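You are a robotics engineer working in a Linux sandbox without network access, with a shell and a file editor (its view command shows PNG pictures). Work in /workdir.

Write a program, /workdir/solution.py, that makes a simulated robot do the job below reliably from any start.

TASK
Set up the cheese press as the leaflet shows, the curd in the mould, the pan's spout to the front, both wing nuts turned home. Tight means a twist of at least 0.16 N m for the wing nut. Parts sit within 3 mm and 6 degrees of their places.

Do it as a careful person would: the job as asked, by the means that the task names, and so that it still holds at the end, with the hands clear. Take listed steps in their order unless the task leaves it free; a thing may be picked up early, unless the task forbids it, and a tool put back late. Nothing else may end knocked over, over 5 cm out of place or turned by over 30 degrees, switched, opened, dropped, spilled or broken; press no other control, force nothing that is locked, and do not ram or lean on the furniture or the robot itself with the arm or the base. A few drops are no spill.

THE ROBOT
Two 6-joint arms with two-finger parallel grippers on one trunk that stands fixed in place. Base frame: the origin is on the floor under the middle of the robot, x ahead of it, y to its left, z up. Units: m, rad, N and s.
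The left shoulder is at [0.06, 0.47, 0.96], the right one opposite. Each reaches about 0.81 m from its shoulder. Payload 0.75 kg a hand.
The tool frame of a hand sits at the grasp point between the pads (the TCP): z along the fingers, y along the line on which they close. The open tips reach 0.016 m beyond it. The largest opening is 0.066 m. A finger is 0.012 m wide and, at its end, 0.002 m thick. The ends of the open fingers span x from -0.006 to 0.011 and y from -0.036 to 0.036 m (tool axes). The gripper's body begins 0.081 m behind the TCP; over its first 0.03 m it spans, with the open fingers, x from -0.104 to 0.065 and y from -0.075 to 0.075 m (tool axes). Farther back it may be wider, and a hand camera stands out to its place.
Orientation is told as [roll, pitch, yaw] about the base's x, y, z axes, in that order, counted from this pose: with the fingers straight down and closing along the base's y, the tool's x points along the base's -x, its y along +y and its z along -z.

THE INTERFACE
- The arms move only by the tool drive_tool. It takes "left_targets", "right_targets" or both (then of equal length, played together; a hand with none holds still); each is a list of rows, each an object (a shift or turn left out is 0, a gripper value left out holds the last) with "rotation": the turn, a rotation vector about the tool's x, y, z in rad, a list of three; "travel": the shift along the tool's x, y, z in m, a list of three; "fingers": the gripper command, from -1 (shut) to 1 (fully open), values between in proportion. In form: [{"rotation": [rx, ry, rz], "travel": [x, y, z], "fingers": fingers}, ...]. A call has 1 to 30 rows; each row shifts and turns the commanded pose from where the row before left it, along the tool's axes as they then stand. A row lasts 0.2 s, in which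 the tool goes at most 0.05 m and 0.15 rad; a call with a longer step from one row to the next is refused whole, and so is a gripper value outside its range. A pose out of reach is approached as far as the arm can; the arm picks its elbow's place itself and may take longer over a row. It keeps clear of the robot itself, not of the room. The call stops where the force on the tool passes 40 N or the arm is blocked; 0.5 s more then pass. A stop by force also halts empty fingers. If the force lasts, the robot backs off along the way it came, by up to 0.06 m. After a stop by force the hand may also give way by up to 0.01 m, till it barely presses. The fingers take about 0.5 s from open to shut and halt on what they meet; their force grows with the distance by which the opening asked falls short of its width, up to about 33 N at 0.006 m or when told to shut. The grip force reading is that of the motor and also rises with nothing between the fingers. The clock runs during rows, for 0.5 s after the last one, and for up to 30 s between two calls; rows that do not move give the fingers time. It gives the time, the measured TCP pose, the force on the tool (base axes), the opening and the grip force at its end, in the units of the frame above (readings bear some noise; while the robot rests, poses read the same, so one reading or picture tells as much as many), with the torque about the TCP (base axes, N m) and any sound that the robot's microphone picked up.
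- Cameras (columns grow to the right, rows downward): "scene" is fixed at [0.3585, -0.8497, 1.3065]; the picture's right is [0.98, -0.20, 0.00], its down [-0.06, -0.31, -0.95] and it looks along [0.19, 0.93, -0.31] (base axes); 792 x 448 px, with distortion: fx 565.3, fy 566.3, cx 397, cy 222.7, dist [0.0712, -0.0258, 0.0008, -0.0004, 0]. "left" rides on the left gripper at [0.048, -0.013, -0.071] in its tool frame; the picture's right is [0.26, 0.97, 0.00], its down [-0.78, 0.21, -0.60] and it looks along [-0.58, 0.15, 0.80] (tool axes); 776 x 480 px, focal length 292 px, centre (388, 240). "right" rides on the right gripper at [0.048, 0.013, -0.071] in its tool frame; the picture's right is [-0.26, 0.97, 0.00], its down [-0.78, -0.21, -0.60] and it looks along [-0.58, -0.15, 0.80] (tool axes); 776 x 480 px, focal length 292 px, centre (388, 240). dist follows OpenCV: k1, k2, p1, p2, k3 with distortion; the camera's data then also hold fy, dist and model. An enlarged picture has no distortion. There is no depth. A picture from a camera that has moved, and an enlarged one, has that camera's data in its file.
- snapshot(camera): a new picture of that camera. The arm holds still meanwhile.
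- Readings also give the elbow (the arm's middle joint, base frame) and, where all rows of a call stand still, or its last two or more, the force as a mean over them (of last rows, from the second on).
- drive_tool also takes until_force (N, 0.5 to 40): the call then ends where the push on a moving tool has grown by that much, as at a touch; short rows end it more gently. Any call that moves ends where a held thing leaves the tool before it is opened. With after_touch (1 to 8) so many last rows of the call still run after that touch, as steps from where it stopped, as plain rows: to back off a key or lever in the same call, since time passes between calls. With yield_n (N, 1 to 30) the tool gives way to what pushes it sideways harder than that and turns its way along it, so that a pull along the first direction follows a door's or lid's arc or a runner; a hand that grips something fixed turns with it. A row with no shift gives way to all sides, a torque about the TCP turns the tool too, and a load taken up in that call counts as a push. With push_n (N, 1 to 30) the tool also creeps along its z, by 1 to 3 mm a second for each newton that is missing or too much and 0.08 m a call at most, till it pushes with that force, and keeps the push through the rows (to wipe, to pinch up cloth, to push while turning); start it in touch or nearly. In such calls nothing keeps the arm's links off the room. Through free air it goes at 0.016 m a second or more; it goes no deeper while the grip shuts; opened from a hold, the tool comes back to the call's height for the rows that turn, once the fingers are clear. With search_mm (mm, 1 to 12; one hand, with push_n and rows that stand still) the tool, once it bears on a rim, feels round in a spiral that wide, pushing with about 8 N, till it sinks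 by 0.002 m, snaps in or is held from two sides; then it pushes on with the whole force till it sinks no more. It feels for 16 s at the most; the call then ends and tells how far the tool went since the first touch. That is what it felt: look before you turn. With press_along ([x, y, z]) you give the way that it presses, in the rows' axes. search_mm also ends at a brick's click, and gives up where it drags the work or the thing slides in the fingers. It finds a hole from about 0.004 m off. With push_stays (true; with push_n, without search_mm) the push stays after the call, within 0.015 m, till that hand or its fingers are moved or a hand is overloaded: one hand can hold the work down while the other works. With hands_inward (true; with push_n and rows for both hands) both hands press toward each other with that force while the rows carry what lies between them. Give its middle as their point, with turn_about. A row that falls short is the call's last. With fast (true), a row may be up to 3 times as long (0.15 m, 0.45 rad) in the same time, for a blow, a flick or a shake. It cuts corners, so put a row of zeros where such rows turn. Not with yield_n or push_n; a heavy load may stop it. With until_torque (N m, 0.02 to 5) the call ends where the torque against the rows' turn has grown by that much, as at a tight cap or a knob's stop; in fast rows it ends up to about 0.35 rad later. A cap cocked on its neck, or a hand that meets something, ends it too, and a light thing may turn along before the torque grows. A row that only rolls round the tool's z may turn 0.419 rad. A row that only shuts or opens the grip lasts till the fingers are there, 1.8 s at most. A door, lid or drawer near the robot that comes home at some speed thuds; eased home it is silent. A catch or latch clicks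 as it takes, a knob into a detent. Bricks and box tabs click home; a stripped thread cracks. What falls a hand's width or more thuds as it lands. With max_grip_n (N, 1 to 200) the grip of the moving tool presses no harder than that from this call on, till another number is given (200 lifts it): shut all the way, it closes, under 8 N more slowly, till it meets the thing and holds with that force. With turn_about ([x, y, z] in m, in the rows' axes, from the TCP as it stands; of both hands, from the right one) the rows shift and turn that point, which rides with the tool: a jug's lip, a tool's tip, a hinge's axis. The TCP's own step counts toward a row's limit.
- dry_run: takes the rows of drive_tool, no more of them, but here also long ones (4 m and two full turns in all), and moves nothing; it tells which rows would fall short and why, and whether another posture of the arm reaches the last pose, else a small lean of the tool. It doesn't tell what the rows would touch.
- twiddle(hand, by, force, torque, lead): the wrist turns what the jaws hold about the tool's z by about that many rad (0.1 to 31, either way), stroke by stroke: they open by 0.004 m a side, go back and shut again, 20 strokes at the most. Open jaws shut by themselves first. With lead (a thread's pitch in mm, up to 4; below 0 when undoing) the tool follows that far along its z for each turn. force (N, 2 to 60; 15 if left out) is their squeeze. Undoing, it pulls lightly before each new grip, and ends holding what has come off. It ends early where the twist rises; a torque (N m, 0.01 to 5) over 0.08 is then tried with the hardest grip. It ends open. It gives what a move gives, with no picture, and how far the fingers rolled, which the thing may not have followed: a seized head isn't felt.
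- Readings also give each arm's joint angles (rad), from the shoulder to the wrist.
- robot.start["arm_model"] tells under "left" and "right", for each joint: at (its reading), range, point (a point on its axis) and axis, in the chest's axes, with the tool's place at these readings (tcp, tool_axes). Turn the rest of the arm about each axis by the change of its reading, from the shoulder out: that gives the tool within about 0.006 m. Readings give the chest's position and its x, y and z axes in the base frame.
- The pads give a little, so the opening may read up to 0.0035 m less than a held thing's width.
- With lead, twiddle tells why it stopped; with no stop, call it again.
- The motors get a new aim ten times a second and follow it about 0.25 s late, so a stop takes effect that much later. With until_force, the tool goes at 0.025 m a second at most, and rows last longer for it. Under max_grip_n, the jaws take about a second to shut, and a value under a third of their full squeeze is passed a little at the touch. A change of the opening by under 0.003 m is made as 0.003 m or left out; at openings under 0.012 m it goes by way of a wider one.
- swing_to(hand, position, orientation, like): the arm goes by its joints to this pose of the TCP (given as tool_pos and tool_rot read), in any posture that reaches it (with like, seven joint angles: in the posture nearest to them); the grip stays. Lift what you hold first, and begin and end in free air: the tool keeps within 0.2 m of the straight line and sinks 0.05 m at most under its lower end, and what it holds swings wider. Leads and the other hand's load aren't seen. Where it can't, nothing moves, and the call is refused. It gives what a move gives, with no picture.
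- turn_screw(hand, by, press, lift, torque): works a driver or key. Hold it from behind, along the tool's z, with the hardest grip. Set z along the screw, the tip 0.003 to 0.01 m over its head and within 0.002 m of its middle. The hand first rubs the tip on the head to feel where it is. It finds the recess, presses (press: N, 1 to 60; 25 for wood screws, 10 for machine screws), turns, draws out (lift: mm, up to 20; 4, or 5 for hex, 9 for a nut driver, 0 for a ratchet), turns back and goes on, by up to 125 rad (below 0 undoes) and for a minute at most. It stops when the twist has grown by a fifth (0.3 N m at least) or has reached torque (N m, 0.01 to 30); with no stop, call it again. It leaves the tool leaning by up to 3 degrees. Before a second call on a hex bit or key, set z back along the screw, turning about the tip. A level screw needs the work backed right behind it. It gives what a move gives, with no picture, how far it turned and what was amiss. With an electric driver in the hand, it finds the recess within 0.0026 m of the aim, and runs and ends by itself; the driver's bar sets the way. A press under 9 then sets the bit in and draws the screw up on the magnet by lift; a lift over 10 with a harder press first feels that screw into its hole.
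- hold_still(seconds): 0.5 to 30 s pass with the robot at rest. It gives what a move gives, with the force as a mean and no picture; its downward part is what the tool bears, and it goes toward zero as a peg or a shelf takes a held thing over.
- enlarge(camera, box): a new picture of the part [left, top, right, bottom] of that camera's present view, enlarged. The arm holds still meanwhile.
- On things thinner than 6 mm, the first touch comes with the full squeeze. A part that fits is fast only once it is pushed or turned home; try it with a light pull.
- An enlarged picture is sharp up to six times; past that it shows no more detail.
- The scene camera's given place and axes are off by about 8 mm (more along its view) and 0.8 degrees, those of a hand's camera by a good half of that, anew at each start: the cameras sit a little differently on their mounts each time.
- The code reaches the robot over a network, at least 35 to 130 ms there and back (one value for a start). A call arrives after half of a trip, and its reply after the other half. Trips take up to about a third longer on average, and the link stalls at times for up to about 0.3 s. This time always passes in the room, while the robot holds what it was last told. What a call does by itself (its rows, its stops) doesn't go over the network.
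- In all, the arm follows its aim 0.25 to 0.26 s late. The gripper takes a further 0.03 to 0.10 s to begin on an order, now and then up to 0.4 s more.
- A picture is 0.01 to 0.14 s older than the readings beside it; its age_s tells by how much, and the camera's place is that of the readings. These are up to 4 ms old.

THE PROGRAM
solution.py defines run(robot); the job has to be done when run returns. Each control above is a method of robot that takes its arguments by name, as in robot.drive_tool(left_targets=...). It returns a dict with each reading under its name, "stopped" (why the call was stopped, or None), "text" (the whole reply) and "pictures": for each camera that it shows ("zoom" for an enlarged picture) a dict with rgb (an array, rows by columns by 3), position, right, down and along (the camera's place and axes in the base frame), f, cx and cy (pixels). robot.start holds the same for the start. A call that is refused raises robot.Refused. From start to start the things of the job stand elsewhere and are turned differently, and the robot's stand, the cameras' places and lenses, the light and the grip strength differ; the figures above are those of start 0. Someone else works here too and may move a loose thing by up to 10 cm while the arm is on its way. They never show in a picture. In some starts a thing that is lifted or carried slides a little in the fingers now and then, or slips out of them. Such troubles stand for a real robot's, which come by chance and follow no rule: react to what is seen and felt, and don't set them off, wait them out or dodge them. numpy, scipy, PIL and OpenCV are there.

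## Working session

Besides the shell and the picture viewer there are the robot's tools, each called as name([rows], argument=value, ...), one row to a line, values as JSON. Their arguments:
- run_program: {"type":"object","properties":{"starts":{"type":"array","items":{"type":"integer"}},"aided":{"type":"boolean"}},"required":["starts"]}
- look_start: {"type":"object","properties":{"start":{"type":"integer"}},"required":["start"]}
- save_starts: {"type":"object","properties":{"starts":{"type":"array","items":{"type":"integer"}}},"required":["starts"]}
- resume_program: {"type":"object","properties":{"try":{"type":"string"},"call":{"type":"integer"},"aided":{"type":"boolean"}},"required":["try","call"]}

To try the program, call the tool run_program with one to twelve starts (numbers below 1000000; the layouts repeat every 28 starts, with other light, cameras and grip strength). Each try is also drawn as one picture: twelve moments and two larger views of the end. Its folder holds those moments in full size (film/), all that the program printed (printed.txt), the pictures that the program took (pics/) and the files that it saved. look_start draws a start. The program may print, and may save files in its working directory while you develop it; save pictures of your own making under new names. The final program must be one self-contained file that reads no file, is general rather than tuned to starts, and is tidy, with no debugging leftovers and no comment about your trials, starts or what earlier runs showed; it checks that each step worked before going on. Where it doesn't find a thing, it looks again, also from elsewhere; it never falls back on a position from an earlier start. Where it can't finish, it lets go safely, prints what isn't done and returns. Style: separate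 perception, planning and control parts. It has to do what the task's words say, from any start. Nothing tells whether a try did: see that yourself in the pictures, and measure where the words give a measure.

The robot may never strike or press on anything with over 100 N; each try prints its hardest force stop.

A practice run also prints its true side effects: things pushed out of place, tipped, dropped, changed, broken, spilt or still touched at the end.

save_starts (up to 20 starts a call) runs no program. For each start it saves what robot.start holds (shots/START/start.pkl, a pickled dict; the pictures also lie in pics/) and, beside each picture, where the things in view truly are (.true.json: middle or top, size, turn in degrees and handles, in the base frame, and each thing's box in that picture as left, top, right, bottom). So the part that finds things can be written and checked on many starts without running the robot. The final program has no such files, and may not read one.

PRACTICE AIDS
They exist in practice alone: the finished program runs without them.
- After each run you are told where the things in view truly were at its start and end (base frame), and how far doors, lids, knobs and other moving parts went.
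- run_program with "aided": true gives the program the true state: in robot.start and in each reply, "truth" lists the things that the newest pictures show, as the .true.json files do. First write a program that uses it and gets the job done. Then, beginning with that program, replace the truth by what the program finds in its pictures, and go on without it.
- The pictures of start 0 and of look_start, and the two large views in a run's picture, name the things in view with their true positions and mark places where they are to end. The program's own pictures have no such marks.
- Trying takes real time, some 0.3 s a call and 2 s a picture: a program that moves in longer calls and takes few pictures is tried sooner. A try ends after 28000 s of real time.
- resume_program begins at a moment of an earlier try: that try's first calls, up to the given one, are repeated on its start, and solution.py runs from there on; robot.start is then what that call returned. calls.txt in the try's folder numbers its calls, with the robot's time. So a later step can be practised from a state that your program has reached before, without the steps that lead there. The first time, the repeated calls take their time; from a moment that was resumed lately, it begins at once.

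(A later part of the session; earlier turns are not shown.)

```bash
cd /workdir; cat src/m_control.py src/o_insertion.py src/z_job.py
```

```text
# ======================================================================================
# CONTROL
# ======================================================================================

class Stopped(Trouble):
    """The robot ended a move early."""


class Arm:
    """One arm with its calibration. Postures are true joint angles: readings plus offsets."""

    FRICTION = np.array([2.8, 2.2, 7.8, 0.8, 2.0, 1.8]) * 1e-3
    FRICTION_BY_LOAD = np.array([0, 0.67, 0, 0.3, 0.7, 0])
    FINGERS_DOWN = turn(Y, math.pi)

    def __init__(self, robot, side):
        self.robot, self.side = robot, side
        self.mirror = np.array([-1, 1, 1, -1, 1, -1] if side == "left" else [1] * 6)
        self.shoulder = np.array(robot.start["chest position"]) + [0.06, -0.47 * self.mirror[0], 0]
        self.offsets, self.mount = np.zeros(6), CAMERA_MOUNT[side]
        self.trim, self.load = np.zeros(6), None
        self.note(robot.start)
        self.aim, self.aim_is_known = self.reading, False

    def note(self, reply):
        tool = shift(reply[f"{self.side}_tool_pos"]) @ self.FINGERS_DOWN
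        tool[:3, :3] = Rotation.from_euler("xyz", reply[f"{self.side}_tool_rot"]).as_matrix() @ tool[:3, :3]
        coarse = np.delete(reply[f"{self.side}_joint angles"], 2) * self.mirror
        fine = joint_angles(self.shoulder, tool)
        self.reading = fine if np.all(abs(fine - coarse) < 0.01) else coarse
        self.opening = reply[f"{self.side}_width"]
        self.force = np.array(reply[f"{self.side}_force"])
        self.moment = np.array(reply[f"{self.side}_moment"])

    @property
    def q(self):
        return self.reading + self.offsets

    @property
    def tool(self):
        return tool_pose(self.shoulder, self.q)

    @property
    def bodies(self):
        _, fore, _, tool = link_poses(self.shoulder, self.q)
        return [(hand_shape(self.opening), tool), (FOREARM_BODY, fore)]

    def posture(self, tool):
        return joint_angles(self.shoulder, tool)

    def sag(self, q):
        """How far gravity pulls each joint from its aim."""
        upper, fore, wrist, tool = link_poses(self.shoulder, q)
        hand, arm = tool[..., :3, 2], fore[..., :3, 2]
        levers = [0 * hand, 2.5 * hand + 8.3 * arm + 15.3 * upper[..., :3, :3] @ unit(UPPER_ARM),
                  1.1 * hand + 8.7 * arm, 9.8 * hand, 3.8 * hand, -1.7 * tool[..., :3, 0]]
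        axes = [0 * hand, upper[..., :3, 1], upper[..., :3, 1], arm, wrist[..., :3, 1], hand]
        return 1e-3 * np.stack([(np.cross(lever, -Z) * axis).sum(-1) for lever, axis in zip(levers, axes)], -1)

    def swing(self, q):
        """An absolute move through free air, after which the motors' aim is known."""
        aim = q - self.offsets - self.sag(q)
        tool = tool_pose(self.shoulder, aim)
        turned = Rotation.from_matrix((tool @ self.FINGERS_DOWN)[:3, :3]).as_euler("xyz")
        with contextlib.suppress(self.robot.Refused):
            self.note(self.robot.swing_to(hand=self.side, position=place_of(tool).tolist(), orientation=turned.tolist(),
                                          like=np.insert(aim * self.mirror, 2, 0).tolist()))
            self.aim, self.aim_is_known = aim, True

    def drive(self, rows, **options):
        try:
            reply = self.robot.drive_tool(**{f"{self.side}_targets": rows}, **options)
        except self.robot.Refused as refusal:
            raise Trouble(f"a move was refused: {refusal}") from refusal
        self.note(reply)
        return reply

    def paced(self, path, speed):
        """Postures along a path, one for each row, easing in and out."""
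        tools = tool_pose(self.shoulder, path)
        steps = difference(tools[:-1], tools[1:])
        rows = np.maximum(norm(steps[:, :3], axis=1) / (0.2 * speed), norm(steps[:, 3:], axis=1) / min(0.28, 1.4 * speed))
        rows = np.r_[0, np.cumsum(np.maximum(rows, abs(np.diff(path, axis=0)).max(1) / 0.3) + 1e-9)]
        count = math.ceil(rows[-1]) + (2 if rows[-1] > 1 else 0)
        pace = np.minimum(np.minimum(np.arange(1, count + 1) / 2, np.arange(count, 0, -1) / 3), 1)
        marks = np.cumsum(pace) / pace.sum() * rows[-1]
        return np.stack([np.interp(marks, rows, column) for column in path.T], 1)

    def aims(self, postures):
        """The aims that take the arm through postures: each joint is led by its sag and its friction."""
        last, way, ways = self.q, np.zeros(6), []
        for q in postures:
            moving = abs(q - last) > 7e-4
            way, last = np.where(moving, np.sign(q - last), way), np.where(moving, q, last)
            ways.append(way)
        sag = self.sag(postures)
        return postures - self.offsets - sag + self.trim + np.array(ways) * (self.FRICTION + self.FRICTION_BY_LOAD * abs(sag))

    def send(self, aims, fingers=None, **options):
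        """Plays joint aims as rows; raises Stopped where the robot ends them early."""
        for first in range(0, len(aims), 30):
            chunk = np.concatenate([[self.aim], aims[first:first + 30]])
            tools = tool_pose(self.shoulder, chunk)
            steps = difference(tools[:-1], tools[1:])
            rows = [{"travel": step[:3].tolist(), "rotation": step[3:].tolist()} for step in steps]
            if fingers is not None:
                rows[0]["fingers"] = float(np.clip(2 * fingers / FULL_OPENING - 1, -1, 1))
            if norm(steps[:, :3], axis=1).max() > 0.049 or norm(steps[:, 3:], axis=1).max() > 0.149:
                options["fast"] = True
            reply, self.aim = self.drive(rows, **options), chunk[-1]
            if reply["stopped"] or "out of reach" in reply["text"]:
                self.aim, self.aim_is_known = self.reading, False
                raise Stopped(f"the {self.side} arm was stopped: {reply['stopped'] or 'out of reach'}")

    def follow(self, legs, speed, rest=0, **options):
        """Goes along chains of postures, slowing down between them, and rests for some rows."""
        if np.isnan(np.concatenate(legs)).any():
            raise Trouble(f"the {self.side} arm does not reach there")
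        starts = [self.q] + [leg[-1] for leg in legs]
        aims = self.aims(np.concatenate([self.paced(np.r_[[start], leg], speed) for start, leg in zip(starts, legs)]))
        self.send(np.concatenate([aims, aims[-1:].repeat(rest, 0)]), **options)

    def go(self, postures, speed=0.26):
        """Goes from posture to posture by even turns of the joints."""
        if not self.aim_is_known:
            self.swing(self.q)
        self.trim = np.zeros(6)
        self.follow([np.linspace(a, b, 12)[1:] for a, b in itertools.pairwise([self.q, *postures])], speed, rest=1)

    def glide(self, tool, speed=0.08):
        """Moves the tool along a straight line."""
        step = difference(self.tool, tool)
        shares = np.linspace(0, 1, 2 + int(norm(step[:3]) / 0.01 + norm(step[3:]) / 0.05))[1:]
        path = self.posture(self.tool @ nudge(shares[:, None] * step))
        if not abs(np.diff(np.r_[[self.q], path], axis=0)).max() < 0.6:
            raise Trouble(f"the {self.side} arm does not reach there")
        self.follow([path], speed, rest=1)

    def settle(self, tool, tolerance=0.8 * MM):
        """Glides to a pose in free air and makes up for what the arm falls short; its height matters least."""
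        for _ in range(4):
            self.glide(tool)
            self.trim += 0.4 * (self.posture(tool) - self.q).clip(-0.008, 0.008)
            if norm((place_of(self.tool) - place_of(tool)) * [1, 1, 0.6]) < tolerance:
                break

    def feel_down(self):
        """Feels round in a spiral until the held thing sinks, and presses it on down."""
        lower = self.aim + self.posture(shift(-MM * Z) @ self.tool) - self.q
        down = unit(difference(*tool_pose(self.shoulder, np.array([self.aim, lower])))[:3])
        self.drive([{"travel": [0, 0, 0]}] * 3, push_n=3, search_mm=5, press_along=down.tolist())
        self.aim, self.aim_is_known = self.reading, False
        self.swing(self.q)

    def relax(self):
        """Stops pulling or pushing."""
        self.send((self.reading - self.sag(self.q))[None].repeat(2, 0))

    def open(self, opening):
        self.load = None
        self.send(self.aim[None], opening)

    def shut(self, force=200, rest=0):
        self.send(self.aim[None].repeat(1 + rest, 0), 0, max_grip_n=force)

    def grips(self, width):
        """Whether the opening is that of a thing so wide, which may give a little."""
        return max(0.25 * MM, 0.85 * width - 4 * MM) < self.opening < width + 5 * MM

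    def snapshot(self):
        return Shot(self.robot.snapshot(camera=self.side)["pictures"][self.side], self)

    def close_up(self, points, margin=1.15):
        """An enlarged picture round the given points."""
        pixels = blank_view(self.tool @ self.mount).project(points)[0].clip(0, PICTURE_SIZE)
        size = PICTURE_SIZE * np.clip((np.ptp(pixels, axis=0) / PICTURE_SIZE).max() * margin + 0.04, 1 / 6, 1)
        corner = ((pixels.min(0) + pixels.max(0) - size) / 2).clip(0, PICTURE_SIZE - size)
        window = np.r_[corner, corner + size].round().astype(int).tolist()
        return Shot(self.robot.enlarge(camera=self.side, box=window)["pictures"]["zoom"], self)


class Insertion:
    """Lines a held part up with its guide, lowers it and lets it go. Heights count from the part's seat."""

    def __init__(self, worker, step, visit):
        self.worker, self.world, self.step, self.grip = worker, worker.world, step, visit.grip
        self.arm, self.load, self.part = visit.arm, visit.arm.load, visit.arm.load.thing
        spot = invert(step.place(self.world)) @ visit.spot.pose
        self.release, self.entry = place_of(spot)[2], (step.entry - step.height) * MM
        self.above = self.entry + 16 * MM
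        self.on_seat = shift(-self.release * Z) @ spot @ visit.grip.tool @ self.load.pose
        self.planned, self.sightings = self.load.pose, []

    def wanted(self, height):
        return self.step.place(self.world) @ shift(height * Z) @ self.on_seat

    def tool_at(self, height):
        return self.wanted(height) @ invert(self.load.pose)

    def off_by(self, height):
        return self.part.corners - carry(self.wanted(height), self.part.kind.shape.corners)

    def has_slid(self):
        """Whether the part is held so differently that the hand's place has to be planned anew."""
        change = difference(invert(self.planned), invert(self.load.pose))
        return norm(change[:3]) > 5 * MM or norm(change[3:]) > 8 * DEG

    def look(self, points):
        """Measures the held part; returns a picture of some points, in which the part hides what lies behind it."""
        self.part.pose = self.arm.tool @ self.load.pose
        shot = self.arm.close_up(np.r_[self.part.corners, points])
        self.worker.check_load(self.arm, shot)
        return shot.behind(self.part.body)

    def approach(self):
        """Measures the press from two places, as one picture tells distances poorly, and takes the part over its guide."""
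        world, worker, arm = self.world, self.worker, self.arm
        scene, pitches, self.sightings = self.step.landmarks(world), [0], []
        if self.step.on_rod:
            scene = np.r_[scene, *[part.corners[::1 + len(part.corners) // 6] for part in world.stack]]
            pitches = np.array([-40, -20, 0, 20]) * DEG
        for posture in plan_sightings(worker.room(arm), arm, self.tool_at(self.above), scene, pitches):
            worker.travel(arm, posture)
            self.sightings.append(self.look(scene))
        if not measure_press(world, self.sightings, doubt(1.5, 0.7, 0, 0.8), 8):
            raise Lost(world.base)
        if not self.has_slid():
            worker.travel(arm, arm.posture(self.tool_at(self.above)))

    def sight_guide(self):
        """Measures the guide, above all its place across the view from where the hand now is."""
        world, step, marks = self.world, self.step, self.step.landmarks(self.world)
        shots = [shot for shot in [*self.sightings, self.look(marks)] if shot.shows(marks).mean() > 0.3]
        if shots and step.guide is not BASE:
            measure_thing(world, shots[-2:], world.part(step.guide), doubt(0.7, 0.5, 0, 0), 2)
        elif shots:
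            measure_press(world, [*self.sightings, shots[-1]], doubt(1, 0.5, 0, 0.5), 3)

    def line_up(self, aside):
        for _ in range(3):
            self.arm.settle(shift(aside) @ self.tool_at(self.entry + (7 if self.part.kind is SPRING else 4) * MM))
            self.sight_guide()
            if norm((self.off_by(self.entry) - aside).mean(0)[:2]) < 0.8 * MM:
                break

    def is_down(self, height):
        off = self.off_by(height)
        return (off[:, 2].max() if self.part.kind is BAR else off[:, 2].mean()) < 4.5 * MM and norm(off.mean(0)[:2]) < 7 * MM

    def sinks(self, height, speed, aside=0 * Z):
        if self.off_by(height)[:, 2].mean() > MM:
            self.arm.glide(shift(aside) @ self.tool_at(height if height > MM else -0.5 * MM), speed)
            self.worker.check_load(self.arm)
        return self.is_down(height)

    def enters(self, aside):
        """Lowers the part a little way onto its guide; if it bears on a rod's end, the hand feels round for the hole."""
        depth = max(self.entry - 11 * MM, self.release)
        self.line_up(aside)
        if not self.sinks(depth, 0.02, aside) and self.step.on_rod and not self.has_slid():
            self.arm.feel_down()
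            self.worker.check_load(self.arm)
        return self.is_down(depth)

    def lower(self):
        """Tries the guide's middle twice, then places round it; false if the part has slid in the fingers.

        Feeling round on a rod in vain may drag the press along, so it is then measured anew.
        """
        for attempt, bearing in enumerate(CHANCE.uniform(0, 2 * math.pi) + 2 * math.pi / 3 * np.arange(5)):
            if attempt == 0 or self.step.on_rod:
                self.approach()
            if self.has_slid():
                return False
            aside = (3.5 if self.step.on_rod else 1.5) * MM * turn(Z, bearing)[:3, 0] * (attempt > 1)
            if self.enters(aside) and self.sinks(self.release, 0.04):
                return True
            self.arm.glide(shift((self.above - self.off_by(0)[:, 2].min()) * Z) @ self.arm.tool, 0.04)
            if self.has_slid():
                return False
            if attempt == 1 and self.part.kind is SPRING:
                break
        self.worker.set_aside(self.part)
        raise Trouble(f"the {self.part.kind.name} does not go in")

    def sits_right(self, seat):
        """The bar rocks on the pusher, so the height of what it carries is left open."""
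        off, kind = difference(seat, self.part.pose), self.part.kind
        return (norm(off[:2]) < (8 if kind is CURD else 4.5) * MM and norm(off[3:5]) < (8 if self.step.on_rod else 5) * DEG
                and abs(off[2]) < (13 if kind in (SPRING, WASHER) else 4.5) * MM)

    def check_seat(self):
        """Looks at the part that was let go, and in case of doubt also from elsewhere."""
        part, seat = self.part, self.wanted(0)
        scene = np.r_[part.corners, part.corners + min(self.entry, 0.025) * Z]
        for sides in ((), (-0.6, 0.6)):
            shots = [self.worker.look_at(scene, np.array([-0.5, side, 1]), 0.16) for side in sides]
            part.pose = seat
            seen = measure_on_guide(self.world, shots or [self.arm.close_up(scene, 1.3)], part, self.entry)
            if seen and self.sits_right(seat):
                part.pose = seat @ nudge(difference(seat, part.pose) * [1, 1, 0, 0, 0, 1])
                self.world.seated[self.step] = part
                return
        raise Trouble(f"the {part.kind.name} does not sit right") if seen else Lost(part)

    def run(self):
        """Seats the part, unless it has slid in the fingers."""
        if self.lower():
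            self.part.pose = self.wanted(0)
            self.worker.let_go(self.arm, self.grip.opening)
            self.check_seat()


# ======================================================================================
# THE JOB
# ======================================================================================

def set_up_press(worker):
    worker.get_to_know()
    worker.find_front()
    worker.place_base(plan_workplace(worker.world, worker.arms)[0])
    for step in STEPS:
        worker.fit(step)
```

```bash
cd /workdir; cat src/h_press.py src/b_models.py
```

```text
# ---- The press: its steps, the strokes that turn a nut, and a place for it within reach ----

@dataclass(eq=False)
class Step:
    """A part's seat on the base, in millimetres: how high it sits, at what height it meets its guide,
    between what heights over its seat it is let go, and how far it may be set off the guide's middle."""
    kind: Kind
    guide: Kind
    x: float
    height: float
    entry: float
    drops: tuple
    play: float = 0.0

    @property
    def seat(self):
        return shift(np.array([self.x, 0, self.height]) * MM)

    @property
    def on_rod(self):
        return self.entry * MM > BAR_TOP

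    def place(self, world):
        """The seat as it now stands."""
        seat = world.base.pose @ self.seat
        for step, guide in world.seated.items():
            if step.kind is self.guide:
                offset = (place_of(guide.pose) - place_of(seat)) * [1, 1, 0]
                seat = shift(offset * max(0, 1 - self.play * MM / max(norm(offset), 1e-9))) @ seat
        return seat

    def landmarks(self, world):
        """Points of the press that show where the part has to go."""
        if self.on_rod:
            rods = [self.x * MM] if self.x else [-ROD_X, ROD_X]
            return carry(world.base.pose, [(x, 0, ROD_TOP - down) for x in rods for down in (0, 0.01, 0.022)])
        if self.guide is BASE:
            return carry(world.base.pose, [solid.at for solid in (*RODS, *PEGS)])
        ring = along_ring(self.kind.shape.high[0] * 1.15, (self.entry - self.height) * MM * Z, 1)[0]
        return carry(self.place(world), ring)

    def goals(self, seat):
        yaws = circle(24)[:12] if self.kind is NUT else [0]
        return [Spot(shift(drop * MM * Z) @ seat @ turn(Z, yaw), (self.entry + 16 - self.height - drop) * MM, drop / 15, True)
                for drop in range(self.drops[0], self.drops[1] + 1, 5) for yaw in yaws]


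STEPS = [Step(PAN, BASE, 0, 28, 37.5, (0, 0)), Step(GRID, PAN, 0, 31.5, 46, (0, 5), 0.5),
         Step(MOULD, GRID, 0, 36.5, 46, (0, 0), 1), Step(CURD, MOULD, 0, 36.5, 111.5, (38, 48), 1),
         Step(FOLLOWER, MOULD, 0, 91.5, 111.5, (0, 5)), Step(PUSHER, FOLLOWER, 0, 101.5, 119.5, (0, 5)),
         Step(BAR, BASE, 0, 151.5, 235, (0, 30)),
         *[Step(kind, BASE, x, height, 235, (0, drop)) for kind, height, drop in
           ((SPRING, 171.5, 25), (WASHER, 211.5, 10), (NUT, 226, 0)) for x in (-95, 95)]]

BEARINGS = circle(36)
STROKE_SPAN = 11
STROKE_LEANS = np.array([-75, -60, -45, -30, 15, 30, 45, 55, 65, 75, 85]) * DEG
STROKE_OPENING = 0.062
HUB_HEIGHT, WING_HEIGHT, NUT_TRAVEL, PITCH = 10.5 * MM, 18.5 * MM, 9.5 * MM, 1.25 * MM


def stroke_tools(point, bearing, lean):
    """Tool poses with the finger tips at a point of a nut's axis."""
    return shift(point) @ leaning(bearing, lean + 0 * bearing) @ shift(4 * MM * Z - FINGER_TIP)


def nut_grip(pose, last):
    """The point, the bearing and the width at which a nut is gripped for a stroke: by its hub or by its wing tips."""
    first = last + (heading(pose) - last - 15 * DEG) % (90 * DEG) + 15 * DEG
    by_hub = abs(wrap(first - heading(pose), math.pi)) < 45 * DEG
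    return place_of(pose) + (HUB_HEIGHT if by_hub else WING_HEIGHT) * Z, first, (18 if by_hub else 46) * MM


def stroke_strains(arm, seats, room=None):
    """The strain of strokes at each lean and each bearing at which they may end."""
    def postures_at(height):
        points = place_of(seats)[..., None, None, :] + height * Z
        return arm.posture(stroke_tools(points, BEARINGS, STROKE_LEANS[:, None]))

    postures = postures_at(WING_HEIGHT)
    costs = strain(postures)
    if room and np.isfinite(costs).any():
        lowest = postures_at(HUB_HEIGHT - NUT_TRAVEL)[np.isfinite(costs)]
        costs[np.isfinite(costs)] += ramp(room.crowding(arm, lowest, hand_probe(STROKE_OPENING)), 0.4, 0.9)
    window = (np.arange(len(BEARINGS))[:, None] + np.arange(STROKE_SPAN + 1)) % len(BEARINGS)
    jumps = abs(np.roll(postures, -1, -2) - postures).max(-1)[..., window[:, :-1]].max(-1)
    return np.where(jumps < 0.8, (costs[..., window].max(-1) + costs[..., window].mean(-1)) / 2, np.inf)


def plan_strokes(room, arms, seat):
    """The arm, the lean and the last bearing for the strokes that turn a nut."""
    costs = np.array([stroke_strains(arm, seat, room) for arm in arms])
    if np.isinf(costs).all():
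        raise Trouble("no arm can turn the nut")
    arm, lean, bearing = np.unravel_index(costs.argmin(), costs.shape)
    return arms[arm], STROKE_LEANS[lean], BEARINGS[bearing]


def step_costs(world, arms, step, thing, poses):
    """How hard a step is with the base at each of some poses."""
    model = World(0.0)
    model.things = [Thing(BASE, HOME)] + [Thing(done.kind, done.seat) for done in STEPS[:STEPS.index(step)]]
    room, kind = Room(model, []), step.kind
    goal = max(step.goals(step.seat), key=lambda goal: place_of(goal.pose)[2])
    grips = [grip for grip in grips_for(kind) if grip.tool[2, 2] < -0.45]
    variants = (circle_of(kind) @ np.array([grip.tool for grip in grips])[:, None]).reshape(-1, 4, 4)
    family = np.arange(len(variants)) // len(circle_of(kind))
    chosen = np.random.default_rng(0).permutation(len(variants))[:150 if kind is not GRID else None]
    probe = hand_probe(grips[0].opening)
    chosen = chosen[[(room.distance(carry(goal.pose @ variant, probe.points)) > probe.margins(probe.points)).all()
                     for variant in variants[chosen]]]
    costs = []
    for arm in arms:
        taking = np.array([visit_strain(arm, Spot(thing.pose), thing.pose @ symmetries(kind) @ grip.tool, world.height).min()
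                           for grip in grips])
        taking = np.minimum(taking, LEG_COST * (2 if kind is BAR else 1)) + [grip.cost for grip in grips]
        tools = poses[:, None] @ goal.pose @ variants[chosen]
        costs.append((visit_strain(arm, goal, tools, world.height) + taking[family[chosen]]).min(1))
    return np.min(costs, 0)


def circle_of(kind):
    return turn(Z, circle(12)) if kind is NUT or not kind.period else symmetries(kind)[:round(2 * math.pi / kind.period)]


def base_gap(world, poses, things):
    """How far the plinth stays from the counter's edge, the backdrop and some things."""
    rim = carry(poses, PLINTH_RIM)
    flat = rim.reshape(-1, 3)
    things = [thing for thing in things if norm(thing.centre - place_of(world.base.pose)) < thing.kind.shape.radius + 0.3]
    gaps = [flat[:, 0] - world.front + 0.022, world.room_behind(flat)] + [thing.distance(flat) for thing in things]
    return np.min(gaps, 0).reshape(rim.shape[:-1]).min(-1)


def misplacement(poses, goal):
    """How far poses of the base are from a goal; turns count much, as they are best made while there is room."""
    ends = np.outer([-0.16, 0.16], X)
    return np.sqrt(np.square(carry(poses, ends) - carry(goal, ends)).sum(-1).mean(-1))


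def plan_workplace(world, arms):
    """The pose of the base between the boards at which the steps are easiest, counting the way there."""
    base = world.base
    dx, dy, yaw = combinations(np.arange(-12, 2) * 0.02, np.arange(-5, 6) * 0.02, np.arange(-6, 7) * 15 * DEG)
    poses = shift(place_of(base.pose) + np.stack([dx, dy, 0 * dx], 1)) @ turn(Z, heading(base.pose) + yaw)
    stay = (dx == 0) & (dy == 0) & (yaw == 0)
    poses = poses[stay | (base_gap(world, poses, world.all(BOARD)) > 0.022)]
    way = misplacement(poses, base.pose)
    costs = 2 * (way > 0.005) + 25 * way
    for step in STEPS[-2:]:
        costs += 3 * np.min([stroke_strains(arm, poses @ step.seat).min((1, 2)) for arm in arms], 0).clip(0, 20)
    best = np.argsort(costs)[:300]
    poses, costs = poses[best], costs[best]
    for step in STEPS:
        costs += step_costs(world, arms, step, world.all(step.kind)[-(step.x > 0)], poses).clip(0, 60)
    return poses[costs.argmin()]


def swept_by_base(start, goal):
    """Room that the plinth may need on its way."""
    return [(PLINTH_ROOM, start @ nudge(share * difference(start, goal))) for share in np.linspace(0, 1, 6)]


DRAG_INERTIA = 0.12 ** 2 + ROD_X ** 2
DRAG_LAG, ROD_OPENING = 6 * MM, 36 * MM


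@functools.cache
def rod_grips(rod):
    """Tool poses at the foot of a rod that the hand gets to without touching the base."""
    tools = np.array([grip.tool for z in (55, 70) for grip in pinches(0, 0, z, 7.6, 6, leans=LEANS[abs(LEANS) < 1.4])])
    tools = (shift(rod * X) @ turn(Z, circle(24))[:, None] @ tools).reshape(-1, 4, 4)
    probe, ways = hand_probe(ROD_OPENING), visit_tools(Spot(HOME, 0), tools, 2)[:, :3]
    model = World(0.0)
    model.things = [Thing(BASE, HOME)]
    gaps = Room(model, []).distance(carry(ways, probe.points))
    return tools[(0.7 * gaps > probe.margins(probe.points)).all((1, 2))]


def dragged(pose, rod, travels):
    """The poses through which the base slides when it is pulled by a rod."""
    poses = [np.tile(pose, (len(travels), 1, 1))]
    for _ in range(8):
        point, step = carry(poses[-1], rod * X), travels / 8
        spin = np.cross(point - place_of(poses[-1]), step)[:, 2] / DRAG_INERTIA
        poses.append(shift(point + step) @ turn(Z, spin) @ shift(-point) @ poses[-1])
    return np.stack(poses, 1)


@dataclass
class Pull:
    """An arm's grip on a rod, given in the frame of the base, and the way that it pulls."""
    arm: "Arm"
    rod: float
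    grip: np.ndarray
    travel: np.ndarray


def plan_pull(world, arms, goal):
    """The pull that brings the base nearest to a goal; None if none helps."""
    base, spot, probe = world.base, Spot(world.base.pose, 0), hand_probe(ROD_OPENING)
    others, before = [thing for thing in world.things if thing is not base], Room(world, arms)
    bearing, length = combinations(circle(36), [0.012, 0.02, 0.03, 0.045, 0.06, 0.08, 0.1])
    travels, options = turn(Z, bearing)[:, :3, 0] * length[:, None], []
    for rod in (-ROD_X, ROD_X):
        poses = dragged(base.pose, rod, travels)
        gaps = base_gap(world, poses, others)
        safe = (gaps >= np.minimum(gaps[:, :1], 0.006 + 0.1 * length[:, None]) - MM).all(1)
        options += [(left, rod, travel, end) for left, travel, end in
                    zip(misplacement(poses[safe, -1], goal), travels[safe], poses[safe, -1])]
    for left, rod, travel, end in sorted(options, key=lambda option: option[0])[:60]:
        if left > misplacement(base.pose, goal) - 0.003:
            break
        tools = shift([0 * travel, travel])[:, None] @ base.pose @ rod_grips(rod)
        costs = np.array([visit_strain(arm, spot, tools, world.height).max(0) for arm in arms]) + 30 * rod_grips(rod)[:, 2, 3]
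        after = Room(world.with_pose(base, end), arms)
        for rank in np.argsort(costs, None)[:min(15, np.isfinite(costs).sum())]:
            side, index = np.unravel_index(rank, costs.shape)
            first, last = postures = arms[side].posture(visit_tools(spot, tools[:, index], 2)[:, :3])
            if (np.isfinite(strain_along(postures[:, 2])) and before.crowding(arms[side], first, probe).max() < 0.8
                    and after.crowding(arms[side], last, probe).max() < 0.8):
                return Pull(arms[side], rod, rod_grips(rod)[index], travel)
    return None


# ---- The hand, in the tool frame --------------------------------------------------------

FULL_OPENING = 0.066
PICTURE_SIZE, FOCAL_LENGTH = np.array([776, 480]), 292.0
CAMERA_MOUNT = {"left": nudge(np.array([0.04806, -0.01282, -0.07036, -0.54401, -0.4187, 1.26392])),
                "right": nudge(np.array([0.04806, 0.01274, -0.07101, -0.44755, -0.5824, 1.75929]))}
FINGER_TIP = np.array([3.9, 0, 16.1]) * MM

# A finger's corners as (x, distance out from the jaw, z).
FINGER_BLADE = ([(x, out, 16.1) for x in (-1.1, 8.9) for out in (0, 2)]
                + [(x, out, -40) for x in (-21.3, 19.6) for out in (5.6, 26.2)])
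FINGER_ROOT = [(x, out, z) for x, z in ((-21, -38), (19, -38), (-28, -62), (31, -52), (22, -84), (-26, -84))
               for out in (5, 33)]
FINGER_EDGES = np.array([[(8.59, 2.05, 16.1), (18.04, 21.88, -30)], [(8.9, 0, 16.1), (17.53, 5.05, -30)],
                         [(-1.12, 0, 16.06), (-21.27, 5.52, -40)], [(8.9, 0, 16.1), (-1.12, 0, 16.06)],
                         [(2.35, 1.88, -1.25), (7.74, 5.05, -30)], [(2.35, 1.88, -1.25), (-11.16, 5.52, -40)]])
HAND_BODY = [box((-30, 28), (-75, 75), (-110, -81)), box((-105, -45), (-23, 23), (-132, -81)),
             box((42, 65), (-26, 26), (-100, -72)), box((-45, 30), (-30, 30), (-200, -110))]
FOREARM_BODY = Shape(box((-40, 40), (-45, 45), (-40, 330)))
HAND_CORNERS = np.concatenate([solid.corners for solid in HAND_BODY])


def both_fingers(corners, opening):
    return [(np.array(corners) + [0, opening / MM / 2, 0]) * [1, side, 1] for side in (1, -1)]


@functools.lru_cache(64)
def fingers_shape(opening):
    return Shape(*[Hull(corners) for piece in (FINGER_BLADE, FINGER_ROOT) for corners in both_fingers(piece, opening)])


def hand_shape(opening):
    return Shape(*fingers_shape(opening).solids, *HAND_BODY)


class FingerEdges:
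    """The sharp edges of the open fingers, which the hand's camera always sees."""
    centre, radius, is_round = np.array([0, 0, -0.01]), 0.04, False

    def __init__(self, opening):
        self.lines = np.concatenate(both_fingers(FINGER_EDGES, opening)) * MM

    def edges(self, _eye, step):
        return along_lines(self.lines[:, 0], self.lines[:, 1], step)

    @staticmethod
    def entry(_eye, rays):
        return np.full(len(rays), np.inf)


# ---- The parts; each stands on the origin of its frame ----------------------------------

ROD_X, ROD_TOP, BAR_TOP, COIL_PITCH = 0.095, 0.235, 0.1715, 0.00535
WING = [(8, 2.7), (17.9, 8.1), (23, 18.3), (22.5, 21.1), (18.8, 24.2), (15.5, 23.9), (8, 15)]

PLINTH, PLINTH_ROOM = slab(240, 160, 2, 28, 12), Shape(slab(280, 200, -10, 60, 30))
PLINTH_RIM = along_lines(*PLINTH.ends[(PLINTH.ends[..., 2] < 3 * MM).all(1)].swapaxes(0, 1), 8 * MM)[0] + 5 * MM * Z
RODS = [Lathe([(0, 0), (7.2, 0), (7.2, 6.5), (3.8, 6.5), (3.8, 206), (3, 207), (0, 207)], (x, 0, 28)) for x in (-95, 95)]
PEGS = [Lathe([(0, 0), (3.5, 0), (3.5, 7), (1.5, 9.5), (0, 9.5)], (x, y, 28)) for x in (-45.7, 45.7) for y in (-45.7, 45.7)]
RESTS = Shape(*[box((-18, 18), (y - 8, y + 8), (10, 18)) for y in (-20, -85)])
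STAKES = Shape(*[Lathe([(0, 0), (3.5, 0), (3.5, 16), (0, 16)], (0, y, 10)) for y in (50, 110)])
UPRIGHT, ON_ITS_SIDE, UPSIDE_DOWN = turn(X, np.array([0, 90, 180]) * DEG)


@dataclass(eq=False)
class Kind:
    """A kind of thing. Its shape repeats after a turn by the period (0: round), and if reversible, upside down."""
    name: str
    material: str
    shape: Shape
    period: float = 0.0
    reversible: bool = False
    rests: tuple = (UPRIGHT,)


BASE = Kind("base", "wood", Shape(PLINTH, *RODS, *PEGS), math.pi)
PAN = Kind("pan", "pale", Shape(
    Lathe([(0, 0), (60, 0), (60, 18), (57.4, 18), (56.4, 17), (56.4, 3.5), (0, 3.5)]),
    box((-9, -7), (-88, -59), (1.5, 14.4)), box((7, 9), (-88, -59), (1.5, 14.4)), box((-7, 7), (-88, -59), (1.5, 4))),
    2 * math.pi)
GRID = Kind("grid", "green", Shape(
    Lathe([(0, 0), (55.6, 0), (55.6, 5), (45.1, 5), (45.1, 11), (42.8, 11), (40.8, 8.8), (40.8, 5), (0, 5)]),
    box((49, 53), (-10, 10), (5, 34))), 2 * math.pi)
MOULD = Kind("mould", "pale", Shape(Lathe([(36.4, 0), (40.1, 0), (40.1, 75), (37.7, 75), (36.4, 74)])),
             rests=(UPRIGHT, ON_ITS_SIDE))
CURD = Kind("curd", "curd", Shape(Lathe([(0, 0), (29, 0), (32, 4), (32, 51), (28, 55), (0, 55)])), reversible=True,
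            rests=(UPRIGHT, ON_ITS_SIDE))
FOLLOWER = Kind("follower", "blue", Shape(Lathe([(0, 0), (35.8, 0), (35.8, 10), (9, 10), (9, 26), (7, 28), (0, 28)])))
PUSHER = Kind("pusher", "wood", Shape(
    Lathe([(11, 0), (18, 0), (18, 50), (6, 50), (6, 62), (4, 64), (0, 64), (0, 21), (9.7, 21), (9.7, 1.5)])),
    rests=(UPRIGHT, ON_ITS_SIDE))
BAR = Kind("bar", "wood", Shape(slab(232, 36, 0, 20, 6), holes=[(5, -95, 0, 20), (5, 95, 0, 20), (6.5, 0, 0, 20)]),
           math.pi, reversible=True)
SPRING = Kind("spring", "coil", Shape(Lathe([(6.3, 0.4), (8.7, 0.4), (8.7, 39.6), (6.3, 39.6)])), reversible=True,
              rests=(UPRIGHT, ON_ITS_SIDE))
WASHER = Kind("washer", "dark", Shape(Lathe([(5.3, 0), (14, 0), (14, 5), (5.3, 5), (4.55, 4.2), (4.55, 0.8)])), reversible=True)
NUT = Kind("nut", "brass", Shape(Lathe([(4.3, 0), (10, 0), (10, 14), (4.3, 14), (3.7, 13.4), (3.7, 0.6)]),
                                 *[Hull([(side * x, y, z) for x, z in WING for y in (-2, 2)]) for side in (-1, 1)]),
           math.pi, rests=(UPRIGHT, ON_ITS_SIDE))
BOARD = Kind("board", "board", Shape(slab(270, 320, 0, 10, 15)), math.pi)


def squeezed_curd(jaws, opening):
    """The curd's shape between jaws that close along a direction."""
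    points = CURD.shape.skin(8 * MM)
    return Shape(Hull((points - np.outer(points @ jaws, jaws) * (1 - opening / 2 / CURD.shape.high[0])) / MM))
```

```bash
cd /workdir; cat nuts.py | head -20; for s in 7 8 10; do echo == $s; awk '/checkpoint.*tighten/{p=1} p' runs/032_start$s/log.txt | grep -E "stroke |nut h|checkpoint" | cut -c1-175 | sed -E 's/^#[0-9]+ t[0-9]+ r[0-9]+ +//; s/F \[[^]]*\]//' | tail -48 | paste - - | cut -c1-210; done
```

```text
import sys,re
for r in sys.argv[1:]:
    print(r); prev=None; n=0
    for l in open(f'/workdir/runs/{r}/log.txt'):
        m=re.search(r'stroke (\w+) sq (\d+) (\{.*?\}) sweep (\S+) w (\S+) Mz (\S+) F \[.*?\] *(.*)',l)
        if m: prev='%s%s %s %s w%s M%s %s'%(m[1][0],m[2],m[3][16:-1],m[4],m[5],m[6],m[7][30:75]); continue
        m=re.search(r'nut h (\S+) yaw (\S+) lag (\S+) true z (\S+) yaw (\S+) base (\S+)',l)
        if m:
            n+=1
            if float(m[4])<218.5 and (tight or int(m[3])>5) or int(m[3])>8: print('  %d'%n,prev,'| h%.0f lag %s z%s y%d b%s'%(float(m[1]),m[3],m[4][:3],int(m[5])-int(m[6]),m[6]))
            prev=None
        if 'checkpoint' in l and ('tighten' in l or 'run_down' in l): print(l.split()[-2:]); n=0; tight='tighten' in l
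== 7
checkpoint 865 tighten	nut h 217.4 yaw 140 lag -2 true z 218.0 yaw -38 base -99
stroke hub sq 4 {} sweep 25/25 w 18.2>19.7 Mz -0.07>0.20   	nut h 217.4 yaw 142 lag 26 true z 218.0 yaw -38 base -99
stroke hub sq 6 {} sweep 25/25 w 18.2>19.4 Mz -0.02>0.13   	nut h 217.5 yaw 142 lag 25 true z 218.0 yaw -38 base -99
stroke hub sq 9 {} sweep 25/25 w 18.2>19.3 Mz -0.15>0.16   	nut h 217.4 yaw 142 lag 25 true z 218.0 yaw -38 base -99
stroke hub sq 13 {} sweep 25/25 w 18.0>19.2 Mz -0.05>0.18   	nut h 217.5 yaw 142 lag 25 true z 218.0 yaw -38 base -99
stroke hub sq 18 {} sweep 25/25 w 17.9>19.0 Mz -0.16>0.17   	nut h 216.7 yaw 142 lag 25 true z 218.0 yaw -38 base -99
stroke hub sq 25 {} sweep 25/25 w 17.8>19.0 Mz -0.02>0.24   	nut h 216.9 yaw 142 lag 25 true z 218.0 yaw -38 base -99
stroke hub sq 33 {} sweep 25/25 w 17.6>18.8 Mz -0.19>0.23   	nut h 217.5 yaw 142 lag 25 true z 218.0 yaw -38 base -99
checkpoint 922 tighten	nut h 217.5 yaw 167 lag 0 true z 218.0 yaw 167 base -99
stroke WING sq 200 {'until_torque': 0.1} sweep 5/30 w 44.8>44.8 Mz -0.13>-0.28  ped: stopped in row 4 (right hand): the torque grew by the 	nut h 217.4 yaw 161 lag -0 true z 218.0 yaw 162 base -99
stroke WING sq 200 {'until_torque': 0.16} sweep 6/30 w 44.8>44.8 Mz 0.01>-0.19  ped: stopped in row 4 (right hand): the torque grew by the 	nut h 217.4 yaw 155 lag -0 true z 218.0 yaw 155 base -99
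stroke WING sq 200 {'until_torque': 0.24} sweep 6/30 w 44.8>44.8 Mz 0.06>-0.29  ped: stopped in row 5 (right hand): the torque grew by the 	nut h 217.6 yaw 149 lag 1 true z 218.0 yaw 149 base -99
stroke WING sq 200 {'until_torque': 0.35} sweep 31/30 w 44.8>41.8 Mz -0.18>-0.17   	nut h 217.3 yaw 143 lag 24 true z 218.0 yaw 143 base -99
stroke WING sq 200 {'until_torque': 0.5} sweep 30/30 w 44.8>26.2 Mz -0.01>-0.12  ped: stopped in row 15 (right hand): the held thing left t	nut h 217.0 yaw 152 lag 39 true z 218.0 yaw 152 base -98
checkpoint 967 end	
== 8
nut h 218.6 yaw 142 lag 25 true z 218.0 yaw 143 base 7	stroke hub sq 25 {} sweep 24/25 w 17.7>19.0 Mz 0.06>0.23   
nut h 218.3 yaw 143 lag 25 true z 218.0 yaw 143 base 7	stroke hub sq 33 {} sweep 24/25 w 17.5>19.0 Mz -0.07>0.23   
nut h 218.3 yaw 142 lag 24 true z 218.0 yaw 143 base 7	checkpoint 967 tighten
nut h 220.1 yaw -66 lag -1 true z 220.0 yaw -65 base 7	stroke hub sq 200 {'until_torque': 0.1} sweep 24/24 w 17.5>17.5 Mz 0.03>0.15   
nut h 219.7 yaw -90 lag -0 true z 220.0 yaw -89 base 7	stroke WING sq 200 {'until_torque': 0.1} sweep 30/30 w 44.7>44.7 Mz 0.10>0.11   
nut h 219.8 yaw -120 lag -0 true z 220.0 yaw -119 base 7	stroke WING sq 200 {'until_torque': 0.1} sweep 30/30 w 44.7>44.7 Mz 0.06>0.25   
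nut h 219.7 yaw -149 lag 0 true z 220.0 yaw -148 base 7	stroke WING sq 200 {'until_torque': 0.1} sweep 30/30 w 44.7>44.7 Mz 0.16>0.25   
nut h 219.5 yaw -179 lag 0 true z 219.0 yaw -178 base 7	stroke hub sq 200 {'until_torque': 0.1} sweep 30/30 w 17.7>17.5 Mz -0.19>0.13   
nut h 219.6 yaw 151 lag -0 true z 219.0 yaw 152 base 7	stroke hub sq 200 {'until_torque': 0.1} sweep 30/30 w 17.5>17.5 Mz 0.05>0.21   
nut h 219.5 yaw 121 lag -0 true z 219.0 yaw 122 base 7	stroke hub sq 200 {'until_torque': 0.1} sweep 30/30 w 17.5>17.5 Mz 0.20>0.27   
nut h 218.9 yaw 91 lag -0 true z 219.0 yaw 92 base 7	stroke WING sq 200 {'until_torque': 0.1} sweep 30/30 w 44.7>44.7 Mz -0.13>0.17   
nut h 219.4 yaw 61 lag 0 true z 219.0 yaw 63 base 7	stroke WING sq 200 {'until_torque': 0.1} sweep 29/30 w 44.7>44.7 Mz -0.03>0.25   
nut h 219.3 yaw 32 lag -0 true z 219.0 yaw 33 base 7	stroke WING sq 200 {'until_torque': 0.1} sweep 30/30 w 44.7>44.7 Mz 0.24>0.21   
nut h 218.7 yaw 1 lag -0 true z 219.0 yaw 3 base 7	stroke hub sq 200 {'until_torque': 0.1} sweep 30/30 w 17.5>17.5 Mz -0.15>0.17   
nut h 218.9 yaw -29 lag -0 true z 219.0 yaw -27 base 7	stroke hub sq 200 {'until_torque': 0.1} sweep 30/30 w 17.5>17.5 Mz -0.08>0.25   
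nut h 218.7 yaw -59 lag 0 true z 219.0 yaw -57 base 8	stroke hub sq 200 {'until_torque': 0.1} sweep 30/30 w 17.5>17.5 Mz 0.13>0.23   
nut h 218.5 yaw -89 lag -0 true z 219.0 yaw -87 base 8	stroke WING sq 200 {'until_torque': 0.1} sweep 30/30 w 44.7>44.7 Mz 0.10>0.14   
nut h 218.7 yaw -119 lag 0 true z 218.0 yaw -118 base 8	stroke WING sq 200 {'until_torque': 0.16} sweep 30/30 w 44.7>44.7 Mz -0.11>0.22   
nut h 218.5 yaw -148 lag 0 true z 218.0 yaw -147 base 8	stroke WING sq 200 {'until_torque': 0.16} sweep 30/30 w 44.7>44.7 Mz 0.18>0.42   
nut h 218.0 yaw -177 lag 1 true z 218.0 yaw -176 base 8	stroke hub sq 200 {'until_torque': 0.16} sweep 4/30 w 17.5>17.7 Mz -0.22>-0.32  ed: stopped in row 3 (left hand): the torque grew by the a
nut h 218.0 yaw -179 lag 3 true z 218.0 yaw -179 base 8	stroke hub sq 200 {'until_torque': 0.24} sweep 30/30 w 17.5>19.0 Mz 0.20>0.33   
nut h 218.3 yaw 173 lag 22 true z 218.0 yaw 174 base 8	stroke hub sq 200 {'until_torque': 0.35} sweep 27/30 w 17.5>19.0 Mz 0.09>0.04  ed: stopped in row 14 (left hand): the torque grew by the a
nut h 218.6 yaw 173 lag 27 true z 218.0 yaw 174 base 9	stroke hub sq 200 {'until_torque': 0.5} sweep 27/30 w 17.5>19.0 Mz -0.12>0.18  ed: stopped in row 15 (left hand): the torque grew by the amou
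nut h 218.3 yaw 173 lag 28 true z 218.0 yaw 174 base 9	checkpoint 1124 end
== 10
checkpoint 942 tighten	nut h 219.1 yaw 87 lag -0 true z 218.0 yaw 87 base -174
stroke WING sq 4 {} sweep 25/25 w 45.4>40.2 Mz 0.23>-0.08  ed: stopped in row 10 (left hand): the held thing left the tool; the 	nut h 218.8 yaw 93 lag 32 true z 218.0 yaw 94 base -174
stroke WING sq 6 {} sweep 25/25 w 45.4>45.1 Mz 0.03>0.14   	nut h 218.8 yaw 81 lag 13 true z 218.0 yaw 83 base -174
stroke WING sq 9 {} sweep 24/25 w 45.4>24.2 Mz 0.20>-0.07  ed: stopped in row 12 (left hand): the held thing left the tool; the 	nut h 219.0 yaw 85 lag 29 true z 218.0 yaw 86 base -174
stroke WING sq 13 {} sweep 25/25 w 45.3>44.5 Mz -0.21>0.04   	nut h 218.7 yaw 70 lag 9 true z 218.0 yaw 78 base -174
stroke WING sq 18 {} sweep 16/25 w 45.1>29.3 Mz -0.08>-0.14  ed: stopped in row 6 (left hand): the held thing left the tool; the  	nut h 218.9 yaw 83 lag 29 true z 218.0 yaw 83 base -174
stroke WING sq 25 {} sweep 25/25 w 45.0>45.0 Mz -0.21>0.33   	nut h 218.9 yaw 64 lag 6 true z 218.0 yaw 64 base -174
stroke WING sq 25 {} sweep 23/25 w 45.0>29.6 Mz -0.07>-0.17  ed: stopped in row 9 (left hand): the held thing left the tool; the  	nut h 218.9 yaw 68 lag 28 true z 218.0 yaw 68 base -174
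stroke WING sq 33 {} sweep 23/25 w 44.8>0.0 Mz -0.35>-0.09  ed: stopped in row 9 (left hand): the held thing left the tool; the  	nut h 218.7 yaw 71 lag 25 true z 218.0 yaw 72 base -175
checkpoint 1013 tighten	nut h 218.3 yaw -157 lag 0 true z 218.0 yaw -157 base -175
stroke WING sq 200 {'until_torque': 0.1} sweep 7/30 w 44.8>44.8 Mz 0.07>-0.19  ed: stopped in row 5 (left hand): the torque grew by the amoun	nut h 218.4 yaw -164 lag -0 true z 218.0 yaw -164 base -175
stroke WING sq 200 {'until_torque': 0.16} sweep 1/30 w 44.8>44.8 Mz -0.07>-0.32  ed: stopped in row 3 (left hand): the torque grew by the 	nut h 218.3 yaw -166 lag -0 true z 218.0 yaw -165 base -175
stroke WING sq 200 {'until_torque': 0.24} sweep 12/30 w 44.8>44.6 Mz 0.11>-0.37  ed: stopped in row 8 (left hand): the torque grew by the 	nut h 218.3 yaw -176 lag 2 true z 218.0 yaw -175 base -175
stroke WING sq 200 {'until_torque': 0.35} sweep 29/24 w 44.8>27.4 Mz 0.11>-0.30  ed: stopped in row 14 (left hand): the held thing left th	nut h 218.6 yaw -167 lag 37 true z 218.0 yaw -166 base -173
stroke WING sq 200 {'until_torque': 0.5} sweep 31/30 w 44.8>40.0 Mz 0.09>-0.06   	nut h 218.4 yaw -166 lag 32 true z 218.0 yaw -166 base -172
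checkpoint 1059 end	
```

```bash
cd /workdir; for s in 7 8 10; do echo == $s; grep -E "stroke |nut h|checkpoint" runs/032_start$s/log.txt | sed -E 's/ t[0-9]+ r[0-9]+ +/ /; s/F \[[^]]*\]//' | grep -B5 -E "checkpoint.*(run_down|tighten)" | grep -v "checkpoint.*fit" | cut -c1-120 | tail -19 | head -13; done; cat cl.py; cat o1.txt o2.txt | wc -l
```

```text
== 7
#690 stroke WING sq 4 {} sweep 92/92 w 45.7>45.7 Mz -0.18>0.14   
#693 nut h 218.5 yaw 174 lag 4 true z 218.0 yaw -5 base -97
#696 stroke hub sq 4 {} sweep 94/94 w 18.2>29.9 Mz 0.04>0.34   
#699 nut h 218.3 yaw 141 lag 61 true z 218.0 yaw -39 base -99
#700 checkpoint 700 run_down
--
#851 nut h 218.2 yaw -96 lag 4 true z 219.0 yaw -96 base -99
#854 stroke hub sq 4 {} sweep 94/94 w 18.2>18.6 Mz -0.11>0.24   
#857 nut h 217.9 yaw 174 lag 4 true z 218.0 yaw 174 base -99
#860 stroke WING sq 4 {} sweep 53/94 w 45.6>24.8 Mz -0.12>0.08  ped: stopped in row 7 (right hand): the held thing left 
#864 nut h 217.4 yaw 166 lag 46 true z 218.0 yaw 167 base -99
#865 checkpoint 865 tighten
--
== 8
#767 stroke WING sq 4 {} sweep 92/93 w 45.7>45.7 Mz -0.04>0.24   
#770 nut h 218.1 yaw 163 lag 2 true z 218.0 yaw 164 base 4
#773 stroke hub sq 4 {} sweep 92/93 w 18.2>34.3 Mz -0.09>0.31   
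#776 nut h 218.2 yaw 141 lag 70 true z 218.0 yaw 142 base 6
#777 checkpoint 777 run_down
--
#893 nut h 220.4 yaw 95 lag 5 true z 220.0 yaw 97 base 7
#898 stroke WING sq 4 {} sweep 94/95 w 45.7>45.7 Mz 0.21>0.26   
#901 nut h 219.9 yaw 8 lag 7 true z 220.0 yaw 9 base 7
#905 stroke hub sq 4 {} sweep 98/98 w 18.2>19.8 Mz -0.12>0.21   
#908 nut h 219.9 yaw -65 lag 25 true z 220.0 yaw -65 base 7
#909 checkpoint 909 tighten
--
== 10
#761 stroke hub sq 4 {} sweep 104/103 w 18.2>19.5 Mz -0.14>0.25   
#764 nut h 219.3 yaw 101 lag 12 true z 218.0 yaw 106 base -174
#767 stroke WING sq 4 {} sweep 48/101 w 45.8>32.8 Mz 0.20>-0.05  ed: stopped in row 8 (left hand): the held thing left t
#771 nut h 218.9 yaw 87 lag 34 true z 218.0 yaw 87 base -174
#772 checkpoint 772 run_down
--
#928 nut h 218.8 yaw -18 lag 3 true z 219.0 yaw -18 base -174
#931 stroke hub sq 4 {} sweep 93/92 w 18.2>18.2 Mz -0.06>0.09   
#934 nut h 218.6 yaw -109 lag 1 true z 218.0 yaw -108 base -174
#937 stroke WING sq 4 {} sweep 88/91 w 45.8>34.6 Mz 0.04>-0.15  ed: stopped in row 11 (left hand): the held thing left t
#941 nut h 218.5 yaw -156 lag 41 true z 218.0 yaw -156 base -174
#942 checkpoint 942 tighten
--
"""cl.py RUN a b: calls"""
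import sys,pickle,numpy as np
np.set_printoptions(precision=1,suppress=True,linewidth=200)
L=pickle.load(open('/workdir/runs/%s/log.pkl'%sys.argv[1],'rb')); a,b=map(int,sys.argv[2:4])
import re
first=int(re.match(r'#(\d+)',open('/workdir/runs/%s/log.txt'%sys.argv[1]).readline())[1]); first=first-2 if first>8 else 0
for e in L:
    if a<=e['n']+first<=b:
        kw=e['kw']; s='left' if 'left_targets' in kw or kw.get('hand')=='left' or kw.get('camera')=='left' else 'right'
        rows=kw.get(s+'_targets',[])
        print(e['n']+first,e['name'][:5],s[0],len(rows),{k:v for k,v in kw.items() if not k.endswith('targets') and k not in('camera','box','hand','like','position','orientation')},rows[0].get('fingers','') if rows else '',*([ 't%.1f'%e['time_s'],np.array(e[s+'_tool_pos'])*1e3,'w%.1f'%(e[s+'_width']*1e3),'g',e[s+'_finger_force'],'F',e[s+'_force'],'M',e[s+'_moment']] if s+'_width' in e else []),e.get('stopped') or '', e.get('sound') or '')
56
```

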